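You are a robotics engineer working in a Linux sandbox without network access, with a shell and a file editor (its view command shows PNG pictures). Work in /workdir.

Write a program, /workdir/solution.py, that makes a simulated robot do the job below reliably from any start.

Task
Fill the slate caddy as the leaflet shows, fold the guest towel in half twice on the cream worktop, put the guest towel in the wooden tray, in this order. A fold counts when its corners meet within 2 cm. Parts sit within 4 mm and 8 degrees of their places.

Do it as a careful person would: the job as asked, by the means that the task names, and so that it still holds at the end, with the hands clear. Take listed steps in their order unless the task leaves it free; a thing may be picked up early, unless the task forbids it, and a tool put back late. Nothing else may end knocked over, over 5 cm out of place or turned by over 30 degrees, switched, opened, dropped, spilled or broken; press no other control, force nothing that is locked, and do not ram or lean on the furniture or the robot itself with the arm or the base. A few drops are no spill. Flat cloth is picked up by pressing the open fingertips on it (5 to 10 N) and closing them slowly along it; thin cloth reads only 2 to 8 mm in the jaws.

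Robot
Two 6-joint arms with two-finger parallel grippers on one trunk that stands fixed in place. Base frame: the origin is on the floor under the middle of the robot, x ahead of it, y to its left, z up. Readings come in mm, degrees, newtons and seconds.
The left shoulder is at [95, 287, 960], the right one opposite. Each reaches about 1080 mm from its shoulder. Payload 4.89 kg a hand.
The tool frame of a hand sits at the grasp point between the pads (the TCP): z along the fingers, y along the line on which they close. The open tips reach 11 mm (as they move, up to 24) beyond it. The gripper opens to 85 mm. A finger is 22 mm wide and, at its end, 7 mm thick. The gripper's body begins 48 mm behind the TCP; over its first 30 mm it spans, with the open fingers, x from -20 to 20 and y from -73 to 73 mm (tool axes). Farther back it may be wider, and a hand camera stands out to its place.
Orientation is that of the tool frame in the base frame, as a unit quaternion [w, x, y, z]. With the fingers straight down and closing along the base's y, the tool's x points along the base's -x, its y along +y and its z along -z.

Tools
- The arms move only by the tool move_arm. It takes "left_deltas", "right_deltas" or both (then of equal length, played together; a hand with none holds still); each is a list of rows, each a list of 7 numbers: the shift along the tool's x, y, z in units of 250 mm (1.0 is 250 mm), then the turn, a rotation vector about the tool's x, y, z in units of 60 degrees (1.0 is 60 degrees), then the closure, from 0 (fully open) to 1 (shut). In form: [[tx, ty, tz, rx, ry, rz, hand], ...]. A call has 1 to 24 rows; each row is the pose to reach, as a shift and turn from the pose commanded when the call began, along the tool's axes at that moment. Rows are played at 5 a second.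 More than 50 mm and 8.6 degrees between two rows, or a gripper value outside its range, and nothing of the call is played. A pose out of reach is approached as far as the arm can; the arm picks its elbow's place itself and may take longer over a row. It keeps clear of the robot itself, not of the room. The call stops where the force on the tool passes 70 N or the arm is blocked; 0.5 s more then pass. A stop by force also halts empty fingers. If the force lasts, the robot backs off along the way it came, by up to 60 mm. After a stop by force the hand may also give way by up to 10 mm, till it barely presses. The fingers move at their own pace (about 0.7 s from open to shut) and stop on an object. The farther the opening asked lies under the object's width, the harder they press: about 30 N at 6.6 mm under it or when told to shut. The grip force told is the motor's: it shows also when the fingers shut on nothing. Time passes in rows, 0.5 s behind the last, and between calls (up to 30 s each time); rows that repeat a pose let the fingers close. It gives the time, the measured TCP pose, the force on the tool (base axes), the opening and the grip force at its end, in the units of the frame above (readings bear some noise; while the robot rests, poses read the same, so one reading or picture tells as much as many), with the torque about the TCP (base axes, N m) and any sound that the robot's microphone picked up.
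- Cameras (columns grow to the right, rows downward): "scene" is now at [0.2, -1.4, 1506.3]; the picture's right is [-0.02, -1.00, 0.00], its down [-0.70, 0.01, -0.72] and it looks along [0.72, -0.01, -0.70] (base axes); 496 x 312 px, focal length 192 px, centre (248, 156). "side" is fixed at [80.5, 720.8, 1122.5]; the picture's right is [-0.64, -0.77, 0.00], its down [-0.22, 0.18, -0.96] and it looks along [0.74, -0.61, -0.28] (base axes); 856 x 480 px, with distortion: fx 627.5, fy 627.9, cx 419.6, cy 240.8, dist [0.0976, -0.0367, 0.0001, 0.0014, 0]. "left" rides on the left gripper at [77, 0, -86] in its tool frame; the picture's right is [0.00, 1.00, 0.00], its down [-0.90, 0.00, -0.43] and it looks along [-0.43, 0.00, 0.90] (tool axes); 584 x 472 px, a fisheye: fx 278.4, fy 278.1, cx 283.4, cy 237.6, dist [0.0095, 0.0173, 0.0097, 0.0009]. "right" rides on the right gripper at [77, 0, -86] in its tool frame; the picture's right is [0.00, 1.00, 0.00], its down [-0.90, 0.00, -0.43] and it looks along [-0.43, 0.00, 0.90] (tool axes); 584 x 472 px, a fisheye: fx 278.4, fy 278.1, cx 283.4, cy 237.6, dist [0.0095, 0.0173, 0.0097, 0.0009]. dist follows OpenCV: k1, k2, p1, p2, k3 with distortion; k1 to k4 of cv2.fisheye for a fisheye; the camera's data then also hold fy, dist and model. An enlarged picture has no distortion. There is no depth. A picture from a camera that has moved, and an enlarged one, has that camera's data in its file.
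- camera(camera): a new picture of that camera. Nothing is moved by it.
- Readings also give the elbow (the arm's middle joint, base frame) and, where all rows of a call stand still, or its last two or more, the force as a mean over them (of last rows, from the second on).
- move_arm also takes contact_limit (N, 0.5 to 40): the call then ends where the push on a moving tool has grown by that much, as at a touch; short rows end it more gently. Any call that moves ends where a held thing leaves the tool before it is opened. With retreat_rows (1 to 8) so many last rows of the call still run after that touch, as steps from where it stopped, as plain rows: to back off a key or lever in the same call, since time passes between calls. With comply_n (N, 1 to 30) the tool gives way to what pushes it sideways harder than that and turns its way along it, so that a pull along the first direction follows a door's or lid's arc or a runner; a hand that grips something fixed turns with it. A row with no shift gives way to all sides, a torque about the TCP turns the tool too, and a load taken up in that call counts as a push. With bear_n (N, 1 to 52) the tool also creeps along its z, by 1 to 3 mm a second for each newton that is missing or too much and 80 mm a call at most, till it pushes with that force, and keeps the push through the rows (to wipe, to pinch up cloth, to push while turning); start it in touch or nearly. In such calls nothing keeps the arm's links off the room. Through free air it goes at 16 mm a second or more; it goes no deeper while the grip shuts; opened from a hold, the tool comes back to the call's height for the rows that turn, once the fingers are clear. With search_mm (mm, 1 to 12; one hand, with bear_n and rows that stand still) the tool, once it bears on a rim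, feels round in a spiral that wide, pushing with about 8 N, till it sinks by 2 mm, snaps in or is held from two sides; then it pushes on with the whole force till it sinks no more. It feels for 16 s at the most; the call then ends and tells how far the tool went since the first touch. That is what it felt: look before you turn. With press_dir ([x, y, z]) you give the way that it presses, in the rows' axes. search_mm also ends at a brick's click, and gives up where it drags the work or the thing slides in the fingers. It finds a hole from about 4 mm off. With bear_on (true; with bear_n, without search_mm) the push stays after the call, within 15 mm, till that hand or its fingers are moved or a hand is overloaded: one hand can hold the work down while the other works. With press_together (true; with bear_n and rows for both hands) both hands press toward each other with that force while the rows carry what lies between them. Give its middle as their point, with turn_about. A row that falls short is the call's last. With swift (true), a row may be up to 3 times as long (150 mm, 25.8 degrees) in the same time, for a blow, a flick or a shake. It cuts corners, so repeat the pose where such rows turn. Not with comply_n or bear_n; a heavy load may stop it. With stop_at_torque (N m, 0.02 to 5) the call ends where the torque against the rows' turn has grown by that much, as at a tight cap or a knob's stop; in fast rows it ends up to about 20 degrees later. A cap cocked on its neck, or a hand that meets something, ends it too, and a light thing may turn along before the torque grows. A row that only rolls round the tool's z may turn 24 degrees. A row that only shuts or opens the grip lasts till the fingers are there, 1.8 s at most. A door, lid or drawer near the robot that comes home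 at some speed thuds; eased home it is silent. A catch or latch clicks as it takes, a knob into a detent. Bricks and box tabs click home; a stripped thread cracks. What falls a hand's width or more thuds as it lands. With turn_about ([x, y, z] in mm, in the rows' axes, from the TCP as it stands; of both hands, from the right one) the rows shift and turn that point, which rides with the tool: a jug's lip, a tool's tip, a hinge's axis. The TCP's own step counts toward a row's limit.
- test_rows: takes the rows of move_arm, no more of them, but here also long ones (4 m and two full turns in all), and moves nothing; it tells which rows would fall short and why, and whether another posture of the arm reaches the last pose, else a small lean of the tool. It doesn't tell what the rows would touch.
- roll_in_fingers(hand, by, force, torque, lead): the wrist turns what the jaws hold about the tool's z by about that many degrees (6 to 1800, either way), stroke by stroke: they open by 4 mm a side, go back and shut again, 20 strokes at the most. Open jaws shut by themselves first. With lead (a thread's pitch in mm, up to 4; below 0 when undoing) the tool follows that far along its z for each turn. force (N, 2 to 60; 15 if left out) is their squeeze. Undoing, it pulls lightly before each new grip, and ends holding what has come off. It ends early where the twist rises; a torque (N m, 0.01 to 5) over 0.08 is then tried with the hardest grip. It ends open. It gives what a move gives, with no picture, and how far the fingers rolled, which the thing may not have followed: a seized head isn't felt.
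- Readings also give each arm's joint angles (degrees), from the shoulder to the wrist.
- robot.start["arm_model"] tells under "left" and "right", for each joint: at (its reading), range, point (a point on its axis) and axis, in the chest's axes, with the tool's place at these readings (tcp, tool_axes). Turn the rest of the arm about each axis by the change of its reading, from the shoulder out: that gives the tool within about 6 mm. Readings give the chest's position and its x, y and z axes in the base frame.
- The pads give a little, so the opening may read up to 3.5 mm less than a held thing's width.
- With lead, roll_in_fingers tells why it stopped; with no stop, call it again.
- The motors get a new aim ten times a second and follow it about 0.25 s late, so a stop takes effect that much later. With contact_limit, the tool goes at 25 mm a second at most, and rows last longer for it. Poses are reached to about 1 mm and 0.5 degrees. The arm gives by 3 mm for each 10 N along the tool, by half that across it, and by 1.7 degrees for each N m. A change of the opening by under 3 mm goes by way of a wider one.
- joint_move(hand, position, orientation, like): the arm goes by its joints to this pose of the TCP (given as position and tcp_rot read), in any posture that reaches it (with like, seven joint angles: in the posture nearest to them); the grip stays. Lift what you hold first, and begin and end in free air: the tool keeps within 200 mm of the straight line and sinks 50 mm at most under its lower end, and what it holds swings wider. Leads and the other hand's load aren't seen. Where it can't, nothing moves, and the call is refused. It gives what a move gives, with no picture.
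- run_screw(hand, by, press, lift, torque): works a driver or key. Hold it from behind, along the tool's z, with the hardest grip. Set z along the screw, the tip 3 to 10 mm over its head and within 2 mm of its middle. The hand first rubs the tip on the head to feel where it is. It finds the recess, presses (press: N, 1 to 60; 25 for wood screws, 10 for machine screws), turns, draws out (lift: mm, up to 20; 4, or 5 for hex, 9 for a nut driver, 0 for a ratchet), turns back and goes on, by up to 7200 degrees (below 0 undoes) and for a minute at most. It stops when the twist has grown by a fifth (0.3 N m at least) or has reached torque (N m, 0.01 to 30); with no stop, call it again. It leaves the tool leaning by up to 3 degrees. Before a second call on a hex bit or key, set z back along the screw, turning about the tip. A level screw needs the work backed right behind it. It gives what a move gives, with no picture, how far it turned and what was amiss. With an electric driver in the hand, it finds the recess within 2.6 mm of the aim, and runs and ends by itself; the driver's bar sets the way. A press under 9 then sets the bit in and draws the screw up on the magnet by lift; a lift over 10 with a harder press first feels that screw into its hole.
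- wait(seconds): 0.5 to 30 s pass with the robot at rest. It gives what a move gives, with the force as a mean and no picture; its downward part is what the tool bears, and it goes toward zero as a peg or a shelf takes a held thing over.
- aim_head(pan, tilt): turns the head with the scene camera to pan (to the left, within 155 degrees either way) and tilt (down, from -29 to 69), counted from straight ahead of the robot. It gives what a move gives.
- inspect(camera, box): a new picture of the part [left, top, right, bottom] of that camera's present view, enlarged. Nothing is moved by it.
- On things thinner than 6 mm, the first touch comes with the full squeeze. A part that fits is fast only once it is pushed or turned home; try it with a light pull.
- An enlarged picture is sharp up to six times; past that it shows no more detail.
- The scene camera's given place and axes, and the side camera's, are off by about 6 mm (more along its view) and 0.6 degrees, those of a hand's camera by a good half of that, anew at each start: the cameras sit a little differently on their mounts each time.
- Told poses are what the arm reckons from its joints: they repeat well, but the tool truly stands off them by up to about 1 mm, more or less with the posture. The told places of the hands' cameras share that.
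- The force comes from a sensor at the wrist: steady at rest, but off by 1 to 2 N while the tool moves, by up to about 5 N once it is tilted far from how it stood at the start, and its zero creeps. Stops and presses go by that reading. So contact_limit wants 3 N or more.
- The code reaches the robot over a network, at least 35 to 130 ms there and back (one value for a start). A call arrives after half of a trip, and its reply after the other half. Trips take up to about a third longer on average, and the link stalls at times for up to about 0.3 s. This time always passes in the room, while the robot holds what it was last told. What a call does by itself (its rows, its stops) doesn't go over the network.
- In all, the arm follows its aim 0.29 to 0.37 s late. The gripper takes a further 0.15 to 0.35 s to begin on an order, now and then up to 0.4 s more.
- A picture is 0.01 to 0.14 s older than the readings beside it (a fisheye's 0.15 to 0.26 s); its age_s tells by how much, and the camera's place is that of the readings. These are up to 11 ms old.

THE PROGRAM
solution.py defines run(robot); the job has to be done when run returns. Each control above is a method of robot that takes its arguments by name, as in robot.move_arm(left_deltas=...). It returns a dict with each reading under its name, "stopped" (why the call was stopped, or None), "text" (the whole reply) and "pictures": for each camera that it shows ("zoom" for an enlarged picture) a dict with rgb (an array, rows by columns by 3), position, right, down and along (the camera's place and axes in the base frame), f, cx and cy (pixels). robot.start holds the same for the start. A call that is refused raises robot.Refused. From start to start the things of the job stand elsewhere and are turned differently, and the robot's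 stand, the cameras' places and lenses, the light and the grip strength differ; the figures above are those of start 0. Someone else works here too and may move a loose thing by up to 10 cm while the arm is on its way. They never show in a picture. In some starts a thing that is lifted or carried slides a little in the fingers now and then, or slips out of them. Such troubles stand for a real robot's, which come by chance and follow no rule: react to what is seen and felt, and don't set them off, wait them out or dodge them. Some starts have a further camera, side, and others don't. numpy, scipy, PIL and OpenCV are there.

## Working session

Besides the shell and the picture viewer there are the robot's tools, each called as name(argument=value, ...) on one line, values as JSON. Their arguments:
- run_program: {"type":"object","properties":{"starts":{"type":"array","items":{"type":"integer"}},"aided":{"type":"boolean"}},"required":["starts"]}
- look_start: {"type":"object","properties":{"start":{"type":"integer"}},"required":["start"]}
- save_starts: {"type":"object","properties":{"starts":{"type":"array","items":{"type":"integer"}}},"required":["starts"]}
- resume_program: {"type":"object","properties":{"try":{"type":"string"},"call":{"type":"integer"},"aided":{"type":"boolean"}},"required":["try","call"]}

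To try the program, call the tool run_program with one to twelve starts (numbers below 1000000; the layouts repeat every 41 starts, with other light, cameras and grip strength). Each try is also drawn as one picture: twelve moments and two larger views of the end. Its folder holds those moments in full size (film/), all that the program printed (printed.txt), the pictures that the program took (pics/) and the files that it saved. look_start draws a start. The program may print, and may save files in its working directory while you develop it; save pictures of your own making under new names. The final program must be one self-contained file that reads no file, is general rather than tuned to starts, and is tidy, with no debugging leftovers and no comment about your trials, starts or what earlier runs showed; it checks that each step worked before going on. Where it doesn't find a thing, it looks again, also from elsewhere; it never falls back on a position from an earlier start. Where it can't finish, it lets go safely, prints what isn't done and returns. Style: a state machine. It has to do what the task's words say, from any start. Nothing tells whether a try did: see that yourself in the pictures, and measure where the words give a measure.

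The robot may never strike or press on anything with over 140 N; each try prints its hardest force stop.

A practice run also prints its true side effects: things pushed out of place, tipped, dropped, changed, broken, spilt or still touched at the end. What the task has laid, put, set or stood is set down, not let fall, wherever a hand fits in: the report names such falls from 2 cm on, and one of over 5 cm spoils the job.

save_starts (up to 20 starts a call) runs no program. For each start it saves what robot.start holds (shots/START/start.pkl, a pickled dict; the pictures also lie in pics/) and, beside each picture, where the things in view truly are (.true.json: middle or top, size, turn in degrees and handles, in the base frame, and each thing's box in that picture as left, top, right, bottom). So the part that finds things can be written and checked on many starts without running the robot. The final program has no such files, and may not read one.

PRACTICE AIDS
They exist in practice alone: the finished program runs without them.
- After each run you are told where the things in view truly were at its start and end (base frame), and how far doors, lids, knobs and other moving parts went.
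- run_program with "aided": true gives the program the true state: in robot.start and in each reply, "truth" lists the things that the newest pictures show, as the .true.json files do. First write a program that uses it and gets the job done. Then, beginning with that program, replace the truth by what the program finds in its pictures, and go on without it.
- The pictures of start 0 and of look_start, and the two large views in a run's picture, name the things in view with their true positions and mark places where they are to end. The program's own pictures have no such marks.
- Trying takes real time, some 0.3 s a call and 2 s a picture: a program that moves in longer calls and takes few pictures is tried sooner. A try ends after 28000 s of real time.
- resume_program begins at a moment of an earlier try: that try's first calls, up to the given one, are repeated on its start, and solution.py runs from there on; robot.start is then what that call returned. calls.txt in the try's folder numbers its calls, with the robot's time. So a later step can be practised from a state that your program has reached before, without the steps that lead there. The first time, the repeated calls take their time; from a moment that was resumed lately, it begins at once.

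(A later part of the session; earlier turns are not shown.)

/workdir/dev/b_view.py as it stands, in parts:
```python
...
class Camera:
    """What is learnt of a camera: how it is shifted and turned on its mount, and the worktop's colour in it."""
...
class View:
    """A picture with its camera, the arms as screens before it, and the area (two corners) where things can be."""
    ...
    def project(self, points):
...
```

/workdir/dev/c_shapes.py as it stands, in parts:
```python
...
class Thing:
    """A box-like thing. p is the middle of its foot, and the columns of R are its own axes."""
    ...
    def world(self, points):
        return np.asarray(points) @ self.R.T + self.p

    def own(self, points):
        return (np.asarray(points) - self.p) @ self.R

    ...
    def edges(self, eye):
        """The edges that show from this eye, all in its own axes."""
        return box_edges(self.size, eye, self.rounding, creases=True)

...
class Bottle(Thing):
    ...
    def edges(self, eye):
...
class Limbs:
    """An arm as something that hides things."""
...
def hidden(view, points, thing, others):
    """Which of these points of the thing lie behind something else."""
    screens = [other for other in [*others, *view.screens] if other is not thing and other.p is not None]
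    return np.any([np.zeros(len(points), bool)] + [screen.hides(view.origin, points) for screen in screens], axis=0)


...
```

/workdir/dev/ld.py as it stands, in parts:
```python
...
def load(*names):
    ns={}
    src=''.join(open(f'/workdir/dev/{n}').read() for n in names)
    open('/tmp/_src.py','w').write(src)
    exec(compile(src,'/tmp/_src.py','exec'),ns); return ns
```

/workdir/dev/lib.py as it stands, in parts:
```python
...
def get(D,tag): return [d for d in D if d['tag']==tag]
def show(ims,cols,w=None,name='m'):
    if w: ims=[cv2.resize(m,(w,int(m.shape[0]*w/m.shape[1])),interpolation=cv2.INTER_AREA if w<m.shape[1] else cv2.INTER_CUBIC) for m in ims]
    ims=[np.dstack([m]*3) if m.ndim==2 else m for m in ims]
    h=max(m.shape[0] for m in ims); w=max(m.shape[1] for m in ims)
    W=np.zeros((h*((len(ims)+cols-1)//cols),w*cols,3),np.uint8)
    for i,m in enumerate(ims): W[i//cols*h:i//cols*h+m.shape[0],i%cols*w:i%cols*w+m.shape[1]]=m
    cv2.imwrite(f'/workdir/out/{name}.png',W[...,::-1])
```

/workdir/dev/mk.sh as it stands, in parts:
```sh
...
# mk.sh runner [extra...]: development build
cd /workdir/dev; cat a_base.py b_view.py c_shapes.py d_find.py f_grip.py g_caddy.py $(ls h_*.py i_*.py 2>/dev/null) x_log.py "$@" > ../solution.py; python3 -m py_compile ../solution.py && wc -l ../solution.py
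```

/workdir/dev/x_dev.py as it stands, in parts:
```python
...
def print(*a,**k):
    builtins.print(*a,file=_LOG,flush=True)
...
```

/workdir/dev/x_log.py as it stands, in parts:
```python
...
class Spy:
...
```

```bash
cd /workdir; cat dev/lib.py dev/ld.py dev/tcal.py dev/mont.py; ls runs/024_start1 runs/024_start5; cat runs/024_start0/log.txt | grep -v "^left\|^right" | head -80
```

```text
import pickle,glob,numpy as np,cv2
def surveys(prefix='023'):
    return {int(f.split('start')[1].split('/')[0]):pickle.load(open(f,'rb')) for f in sorted(glob.glob(f'/workdir/runs/{prefix}_*/survey.pkl'))}
def get(D,tag): return [d for d in D if d['tag']==tag]
def show(ims,cols,w=None,name='m'):
    if w: ims=[cv2.resize(m,(w,int(m.shape[0]*w/m.shape[1])),interpolation=cv2.INTER_AREA if w<m.shape[1] else cv2.INTER_CUBIC) for m in ims]
    ims=[np.dstack([m]*3) if m.ndim==2 else m for m in ims]
    h=max(m.shape[0] for m in ims); w=max(m.shape[1] for m in ims)
    W=np.zeros((h*((len(ims)+cols-1)//cols),w*cols,3),np.uint8)
    for i,m in enumerate(ims): W[i//cols*h:i//cols*h+m.shape[0],i%cols*w:i%cols*w+m.shape[1]]=m
    cv2.imwrite(f'/workdir/out/{name}.png',W[...,::-1])
import sys; sys.path.insert(0,'/workdir/dev')
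from lib import *
import glob as _g
def load(*names):
    ns={}
    src=''.join(open(f'/workdir/dev/{n}').read() for n in names)
    open('/tmp/_src.py','w').write(src)
    exec(compile(src,'/tmp/_src.py','exec'),ns); return ns
import sys,time; sys.path.insert(0,'/workdir/dev')
from ld import *
globals().update(load('a_base.py','b_view.py','c_shapes.py','d_find.py'))
NAMES={'dental kit':lambda:Thing('dental kit',(18,30,85),0.5),'guest soap':lambda:Thing('soap',(24,46,60),1.5)}
for n in ('mini shower gel','mini lotion','mini conditioner','mini shampoo'): NAMES[n]=(lambda n=n:Bottle(n[5:]))
def things(T):
    o={}
    for n,f in {**NAMES,'slate caddy':Caddy,'wooden tray':Tray,'leaflet':Leaflet}.items():
        t=f(); t.rest(T[n]['centre'][:2],spin(T[n]['yaw']+90)); o[n]=t
    return o
def draw(V,ths,k=2):
    im=cv2.resize(V.rgb,None,fx=k,fy=k,interpolation=cv2.INTER_CUBIC)
    for t in ths:
        if t.p is None: continue
        for u in V.project(t.world(t.edges(t.own(V.origin))[:,:3])):
            if abs(u).max()<3000: cv2.circle(im,tuple(np.round(((u+0.5)*k-0.5)*16).astype(int)),12,(255,0,0),-1,cv2.LINE_AA,4)
    return im

def cams(err=None):
    C={c:Camera() for c in('scene','left','right')}
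    if err:
        for c in C: C[c].error=err[c].copy()
    return C
import sys,glob,os
from PIL import Image,ImageDraw
# usage: mont.py dir pattern cols width [first last]
d,pat,cols,w=sys.argv[1],sys.argv[2],int(sys.argv[3]),int(sys.argv[4])
if d=='last': d=sorted(glob.glob('/workdir/runs/*'),key=os.path.getmtime)[-1]
elif not os.path.isdir(d): d=glob.glob(f'/workdir/runs/{d}*')[0]
fs=sorted(sum([glob.glob(d+'/'+p) for p in pat.split(',')],[]))
if len(sys.argv)>5: fs=fs[int(sys.argv[5]):int(sys.argv[6])]
ims=[Image.open(f).convert('RGB') for f in fs]
ims=[m.resize((w,int(m.height*w/m.width)),Image.LANCZOS) for m in ims]
rows=[ims[i:i+cols] for i in range(0,len(ims),cols)]
H=[max(m.height for m in r) for r in rows]
W=Image.new('RGB',(w*cols,sum(H)));D=ImageDraw.Draw(W);k=0
for i,r in enumerate(rows):
    for j,m in enumerate(r):
        W.paste(m,(j*w,sum(H[:i])));D.text((j*w+3,sum(H[:i])+2),os.path.basename(fs[k])[:-4],fill=(255,0,0));k+=1
W.save('/workdir/out/m.png');print(d,len(fs),W.size)
runs/024_start1:
calls.txt
film
film.png
log.txt
pics
printed.txt
solution.py
v001.pkl
v002.pkl
v003.pkl
v004.pkl
v005.pkl
v006.pkl
v007.pkl
v008.pkl
v009.pkl
v010.pkl
v011.pkl
v012.pkl
v013.pkl
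v014.pkl
v015.pkl
v016.pkl
v017.pkl
v018.pkl

runs/024_start5:
calls.txt
film
film.png
log.txt
pics
printed.txt
solution.py
v001.pkl
v002.pkl
v003.pkl
v004.pkl
v005.pkl
[6 6s] coarse caddy 1.00 e[-11.0 -4.78 0.00] y0.7
[6 6s] coarse tray 1.00 @[817.6 -334.9 751.0]
[18 25s] cal left [0.11 -4.22 5.03 0.06 0.01 -0.08] [1.00 1.00 1.00 1.00] e[-0.71 0.02 0.00] y0.3
[18 25s] cal right [-3.41 -3.88 2.76 -0.09 0.14 -0.05] [1.00 1.00 1.00 1.00] e[0.32 -0.23 0.00] y0.3
[18 25s] front 645.9
[22 30s] cal head [-5.11 -5.65 -5.44 -0.00 0.19 0.37] [1.00 1.00 1.00]
[23 30s] leaflet 0.98 e[-2.35 0.13 -0.50] y0.1 [shower gel lotion conditioner shampoo] [1.00 1.00 1.00 0.99]
[23 30s]  part dental kit 0.90 e[-0.05 0.32 0.50] y6.0
[23 30s]  part shower gel 0.86 e[0.03 -0.06 0.00]
[23 30s]  part lotion 0.89 e[1.44 0.72 0.00]
[23 30s]  part conditioner 0.96 e[2.03 1.43 0.00]
[23 30s]  part shampoo 0.90 e[0.74 -0.05 0.00]
[23 30s]  part soap 0.94 e[-0.14 -0.20 0.00] y-0.2
[23 30s] plan dental kit 1.25 spot None lean [4.89 -1.04] yaw -12.0
[25 41s] hover 0.88 moved 0.69 e[-0.56 -0.16 0.50] y0.5
[25 41s] plan dental kit 1.26 spot None lean [4.77 -1.50] yaw -17.5
[28 48s] closed 29.6 [-0.20 -0.40 1.90] off [0.36 -0.44 1.00]
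[31 52s] caddy 1.00 moved 0.12 e[-0.81 0.10 0.00] y0.3
[31 52s]  in hand [-0.07 0.09 0.99] pitch 0.66 [0.96] err e[0.91 0.31 -0.28] y-0.8
[33 54s] caddy 0.96 moved 0.19 e[-0.82 0.30 0.00] y0.3
[33 54s]  in hand [0.17 -0.10 0.15] pitch -0.02 [0.89] err e[0.57 -0.20 -0.84] y-0.8
[35 57s] down True foot [0.33 0.26 -0.24] [-0.20 -0.80 0.80]
[38 60s] seated? e[-0.29 -0.41 0.50] y-0.7
[38 60s] plan soap 0.28 spot None lean [0.00 0.00] yaw 62.8
[40 64s] hover 0.89 moved 0.93 e[-0.40 0.69 0.00] y-1.0
[40 64s] plan soap 0.27 spot None lean [0.00 0.00] yaw 62.0
[43 70s] closed 46.0 [-0.10 -0.20 0.10] off [0.20 0.01 -0.30]
[46 75s] caddy 1.00 moved 0.22 e[-0.87 0.10 0.00] y0.3
[46 75s]  in hand [0.24 0.39 1.20] pitch 1.87 [0.99] err e[1.74 0.51 -2.32] y-0.7
[48 77s] caddy 0.90 moved 0.09 e[-0.80 0.06 0.00] y0.3
[48 77s]  in hand [0.06 -0.08 -0.22] pitch 0.13 [0.87] err e[1.39 0.31 -1.67] y-0.7 TILT2
[50 81s] down True foot [0.74 0.09 -1.07] [-0.20 -1.10 1.70]
[53 84s] seated? e[-0.08 0.07 0.00] y0.3
[53 84s] plan shower gel 0.01 spot None lean [0.00 0.00] yaw 15.0
[55 86s] hover 0.92 moved 1.00 e[-0.96 0.13 0.00]
[55 86s] plan shower gel 0.01 spot None lean [0.00 0.00] yaw 15.0
[58 92s] closed 27.5 [-0.30 -0.60 1.10] off [0.16 0.77 0.60]
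[61 96s] caddy 1.00 moved 0.11 e[-0.71 0.01 0.00] y0.3
[61 96s]  in hand [0.45 0.33 0.22] pitch 0.47 [0.93] err e[-0.32 -0.19 0.08]
[63 98s] caddy 0.92 moved 0.27 e[-0.84 -0.22 0.00] y0.3
[63 98s]  in hand [0.44 0.06 0.30] pitch 0.21 [0.93] err e[-0.54 0.66 -0.53] TILT1
[65 102s] down True foot [-0.40 0.45 0.17] [-0.30 -0.30 0.40]
[68 105s] seated? e[-0.93 -0.20 0.00]
[68 105s] plan lotion 0.01 spot None lean [0.00 0.00] yaw 30.0
[70 108s] hover 0.96 moved 2.06 e[-0.60 0.42 0.00]
[70 108s] plan lotion 0.01 spot None lean [0.00 0.00] yaw 30.0
[73 114s] closed 27.5 [-0.20 0.10 0.40] off [-0.10 -0.92 0.00]
[76 119s] caddy 1.00 moved 0.29 e[-0.55 -0.27 0.00] y0.3
[76 119s]  in hand [-0.42 0.16 -0.10] pitch 0.70 [0.91] err e[-0.24 0.15 -0.80]
[78 121s] caddy 1.00 moved 0.17 e[-0.73 -0.28 0.00] y0.3
[78 121s]  in hand [1.15 -0.03 -1.51] pitch -0.06 [0.87] err e[-1.02 -0.09 1.31]
[80 124s] down True foot [-0.16 0.12 19.5] [-0.40 -0.60 -0.80]
[81 142s] searched [0.34 -0.46 1.51] [-2.00 -0.60 8.10] t: 142.4

[84 146s] seated? e[-1.63 0.67 0.00]
[84 146s] plan conditioner 0.00 spot None lean [0.00 0.00] yaw 15.0
[86 149s] hover 0.93 moved 2.43 e[-0.32 0.81 0.00]
[86 149s] plan conditioner 0.00 spot None lean [0.00 0.00] yaw 15.0
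[89 155s] closed 27.5 [-0.10 -0.90 0.10] off [0.02 0.19 0.50]
[92 159s] caddy 0.86 moved 2.36 e[0.13 -0.25 0.00] y-0.0
[92 159s]  in hand [-0.17 0.15 0.16] pitch 0.19 [0.93] err e[-0.14 0.44 -0.16]
[94 161s] caddy 0.76 moved 0.24 e[-0.11 -0.19 0.00] y0.1
[94 161s]  in hand [0.56 0.05 0.48] pitch 0.17 [0.92] err e[-0.91 0.56 -0.95]
[96 166s] down True foot [-0.44 -0.02 0.05] [-0.10 -0.70 1.50]
[99 169s] seated? e[-0.95 0.11 0.00]
[99 169s] plan shampoo 0.00 spot None lean [0.00 0.00] yaw 15.0
[101 172s] hover 0.94 moved 1.73 e[-0.99 0.07 0.00]
[101 172s] plan shampoo 0.00 spot None lean [0.00 0.00] yaw 15.0
[104 179s] closed 27.9 [-0.30 -0.80 0.50] off [0.19 0.43 0.10]
[107 183s] caddy 0.61 moved 0.25 e[0.14 -0.32 0.00] y-0.0
[107 183s]  in hand [0.38 0.16 0.14] pitch 0.26 [0.88] err e[0.12 0.45 -0.94]
[109 186s] caddy 0.46 moved 0.00 e[0.14 -0.32 0.00] y-0.0
[109 186s]  in hand [-0.01 0.19 0.25] pitch 0.02 [0.90] err e[-0.60 -0.25 -0.69]
[111 191s] down True foot [0.23 -0.28 -0.19] [-0.80 -0.50 1.20]
[114 194s] seated? e[-0.59 1.02 0.00]
[115 199s] end 404.3
```

```bash
cd /workdir; cat > dev/vv.py <<'EOF'
# helpers to replay views saved by Spy.keep
import sys,time,os; sys.path.insert(0,'/workdir/dev')
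from ld import *
_files=['a_base.py','b_view.py','c_shapes.py','d_find.py','f_grip.py','g_caddy.py']+sorted(os.path.basename(f) for f in glob.glob('/workdir/dev/[hi]_*.py'))
NS=load(*_files); NS['note']=lambda *a:None
globals().update(NS)
def mkthing(n):
    return {'dental kit':lambda:Thing('dental kit',(18,30,85),0.5),'soap':lambda:Thing('soap',(24,46,60),1.5),'caddy':Caddy,'tray':Tray,'leaflet':Leaflet}.get(n,lambda:Bottle(n))()
def loadv(f):
    d=pickle.load(open(f,'rb')); v=View.__new__(View); vars(v).update(d['view']); c=Camera(); c.error=d['error']; c.white=d['white']; v.camera=c
    v.smooth=cv2.GaussianBlur(v.rgb.astype(np.float32),(0,0),0.7); v.screens=[]
    for p,r in d['screens']:
        L=Limbs.__new__(Limbs); L.p,L.radii=p,r; v.screens.append(L)
    T={}
    for n,(p,R) in d['things'].items():
        T[n]=mkthing(n); T[n].p,T[n].R=p,R
    return v,T,d
def draw(V,ths,k=2,others=None,col=(255,0,0)):
    im=cv2.resize(V.rgb,None,fx=k,fy=k,interpolation=cv2.INTER_CUBIC)
    for t in ths:
        if t.p is None: continue
        P=t.world(t.edges(t.own(V.origin))[:,:3]); H=hidden(V,P,t,others or [])
        for u,h in zip(V.project(P),H):
            if abs(u).max()<3000: cv2.circle(im,tuple(np.round(((u+0.5)*k-0.5)*16).astype(int)),12,(0,160,255) if h else col,-1,cv2.LINE_AA,4)
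    return im
def dots(im,V,P,k=2,col=(255,0,0),r=3):
    for u in V.project(np.atleast_2d(P)):
        if abs(u).max()<3000: cv2.circle(im,tuple(np.round(((u+0.5)*k-0.5)*16).astype(int)),int(16*r),col,-1,cv2.LINE_AA,4)
    return im
EOF
cat > /tmp/a.py <<'EOF'
from vv import *
ims=[]
for f in ['024_start1/v004','024_start1/v005','024_start5/v004','024_start5/v005']:
    v,T,d=loadv(f'/workdir/runs/{f}.pkl'); print(d['tag'])
    ims.append(draw(v,[T['caddy'],T['soap']],others=T.values()))
show(ims,2,900)
EOF
PYTHONPATH=dev python3 /tmp/a.py
```

```text
Traceback (most recent call last):
  File "/tmp/a.py", line 1, in <module>
    from vv import *
  File "/workdir/dev/vv.py", line 3, in <module>
    from ld import *
  File "/workdir/dev/ld.py", line 2, in <module>
    from lib import *
  File "/workdir/dev/lib.py", line 1, in <module>
    import pickle,glob,numpy as np,cv2
ModuleNotFoundError: No module named 'cv2'
```

View /workdir/out/m.png

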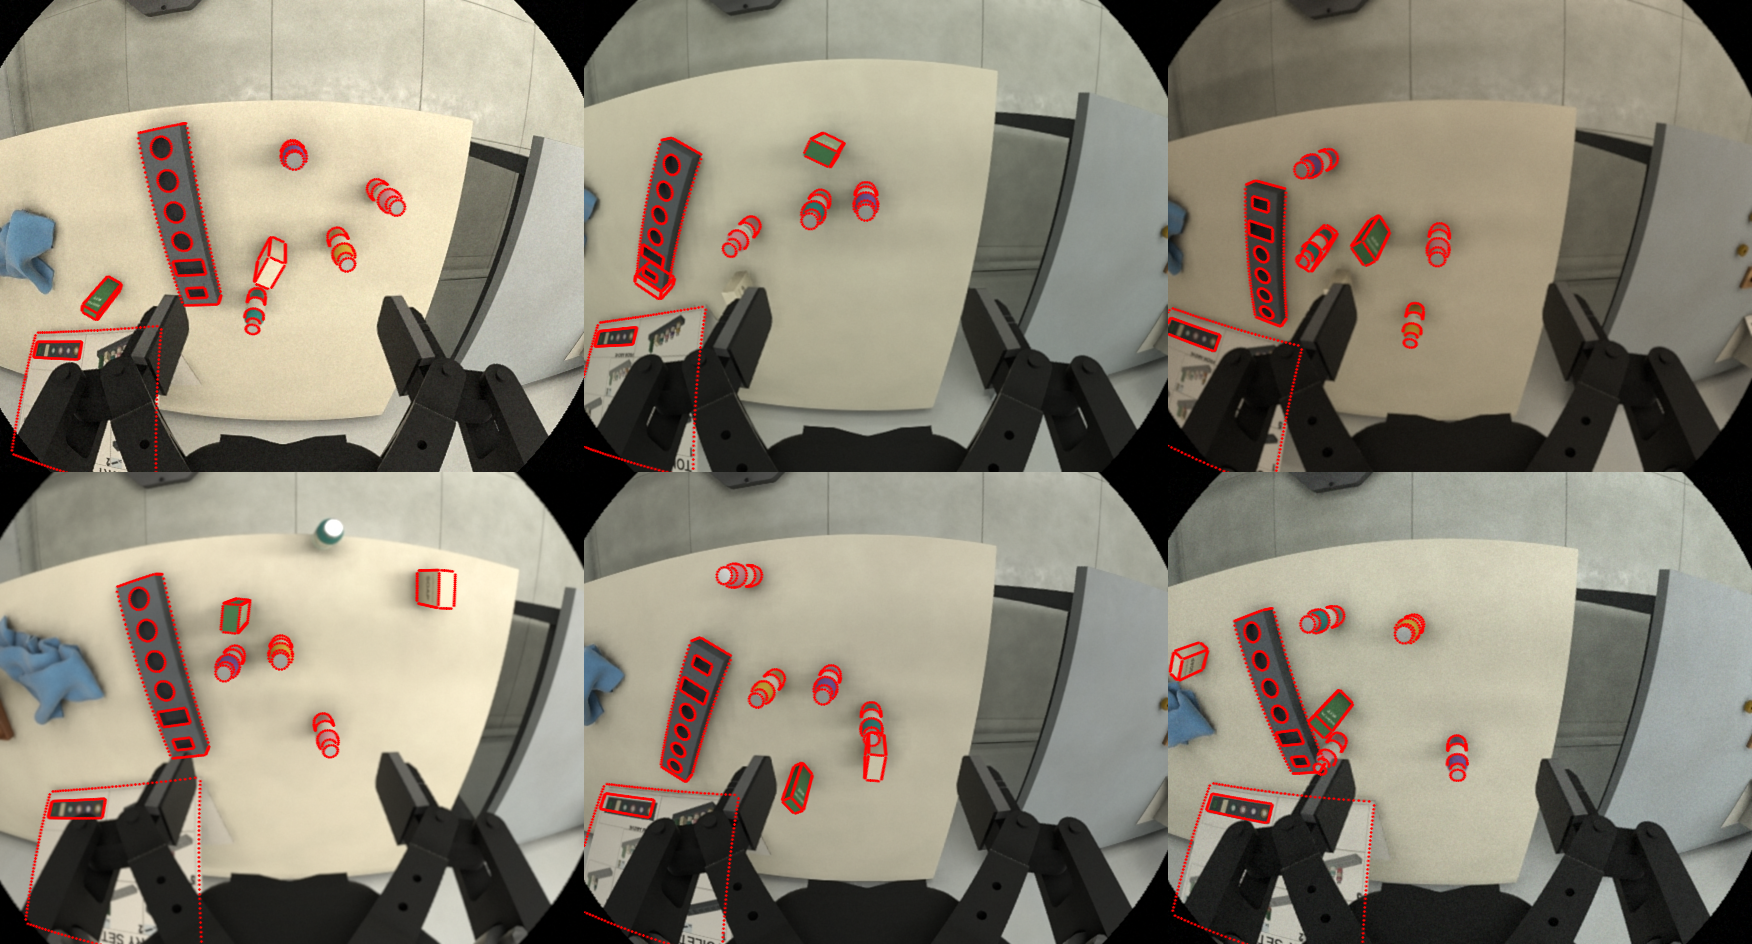

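```bash
cd /workdir; cat > dev/py <<'EOF'
#!/bin/bash
PYTHONPATH=/workdir/dev:$PYTHONPATH exec python3 "$@"
EOF
chmod +x dev/py; dev/py /tmp/a.py
```

```text
insert soap
insert soap
insert soap
insert soap
```

View /workdir/out/m.png

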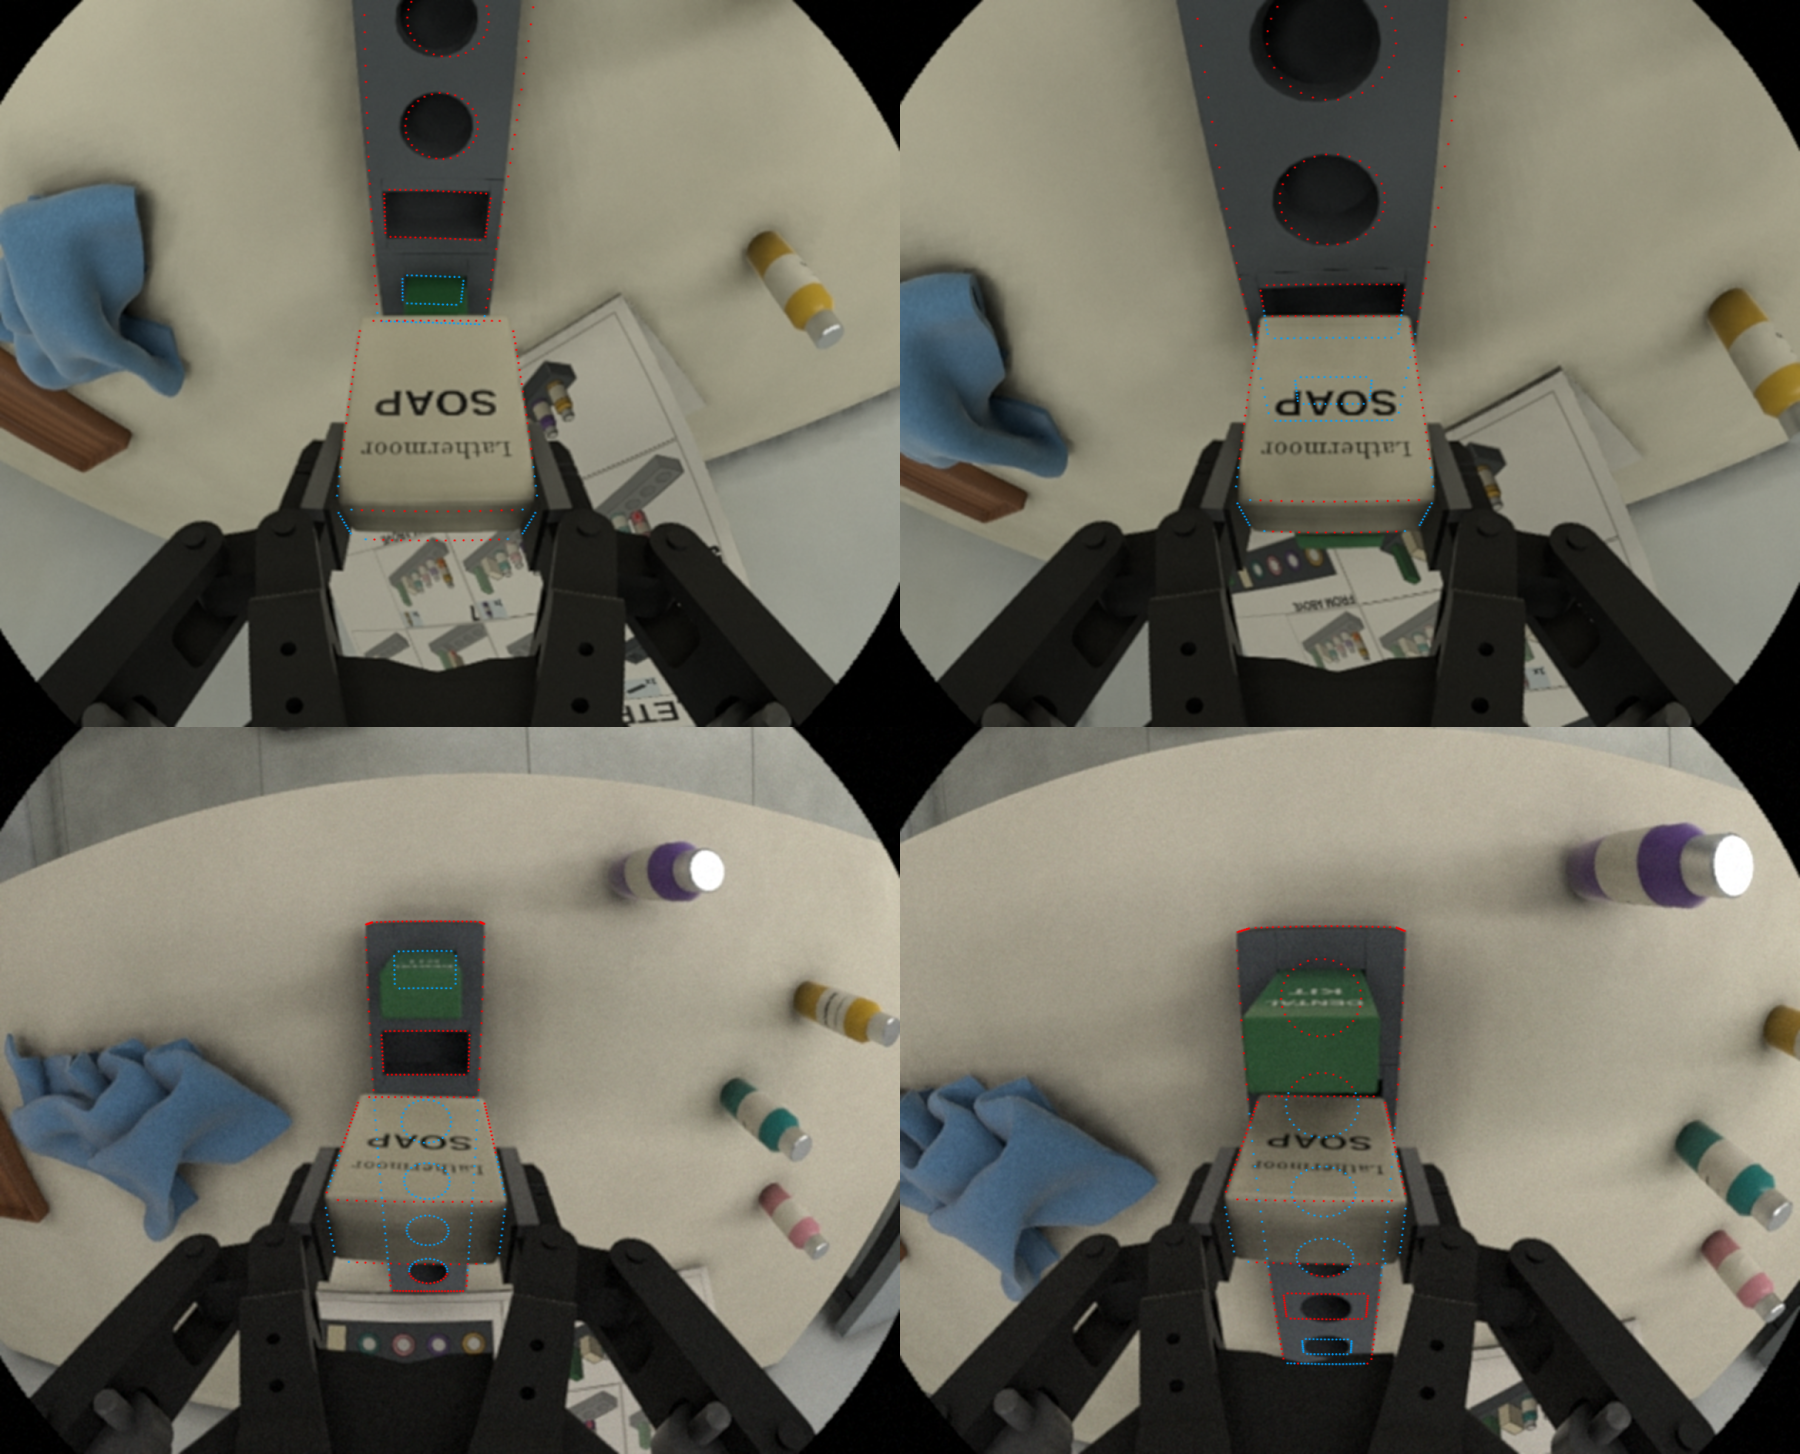

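```bash
cd /workdir; cat > /tmp/a.py <<'EOF'
from vv import *
ims=[]
for f in ['024_start1/v003','024_start1/v016','024_start1/v017','024_start0/v016','024_start0/v017','024_start5/v001']:
    v,T,d=loadv(f'/workdir/runs/{f}.pkl'); print(d['tag'],d['truth']['slate caddy']['centre'],d['truth']['slate caddy']['yaw'])
    ims.append(draw(v,[T['caddy']],others=T.values()))
show(ims,3,640)
import glob
for f in sorted(glob.glob('/workdir/runs/024_start1/v*.pkl')):
    v,T,d=loadv(f); print(d['tag'],d['n'],d['truth']['slate caddy']['centre'],d['truth']['slate caddy']['yaw'],d['truth']['guest soap']['centre'])
EOF
dev/py /tmp/a.py
```

```text
seated dental kit [806.0, 118.0, 753.0] -121.0
insert shampoo [808.0, 120.0, 753.0] -121.0
insert shampoo [808.0, 120.0, 753.0] -121.0
insert shampoo [808.0, 306.0, 753.0] -86.0
insert shampoo [808.0, 306.0, 753.0] -86.0
insert dental kit [815.0, 215.0, 753.0] 87.0
insert dental kit 31 [806.0, 118.0, 753.0] -121.0 [922.0, 249.0, 770.0]
insert dental kit 33 [806.0, 118.0, 753.0] -121.0 [922.0, 249.0, 770.0]
seated dental kit 38 [806.0, 118.0, 753.0] -121.0 [922.0, 249.0, 770.0]
insert soap 46 [806.0, 118.0, 753.0] -121.0 [862.0, 84.0, 874.0]
insert soap 48 [806.0, 118.0, 753.0] -121.0 [862.0, 85.0, 808.0]
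seated soap 54 [808.0, 120.0, 753.0] -121.0 [874.0, 82.0, 784.0]
insert shower gel 62 [808.0, 120.0, 753.0] -121.0 [874.0, 82.0, 784.0]
insert shower gel 64 [808.0, 120.0, 753.0] -121.0 [874.0, 82.0, 784.0]
seated shower gel 69 [808.0, 120.0, 753.0] -121.0 [873.0, 82.0, 784.0]
insert lotion 77 [808.0, 120.0, 753.0] -121.0 [873.0, 82.0, 784.0]
insert lotion 79 [808.0, 120.0, 753.0] -121.0 [873.0, 82.0, 784.0]
seated lotion 84 [808.0, 120.0, 753.0] -121.0 [873.0, 82.0, 785.0]
insert conditioner 92 [808.0, 120.0, 753.0] -121.0 [873.0, 82.0, 785.0]
insert conditioner 94 [808.0, 120.0, 753.0] -121.0 [873.0, 82.0, 785.0]
seated conditioner 99 [808.0, 120.0, 753.0] -121.0 [873.0, 82.0, 785.0]
insert shampoo 107 [808.0, 120.0, 753.0] -121.0 [873.0, 82.0, 785.0]
insert shampoo 109 [808.0, 120.0, 753.0] -121.0 [873.0, 82.0, 785.0]
seated shampoo 115 [808.0, 120.0, 753.0] -122.0 [875.0, 80.0, 784.0]
```

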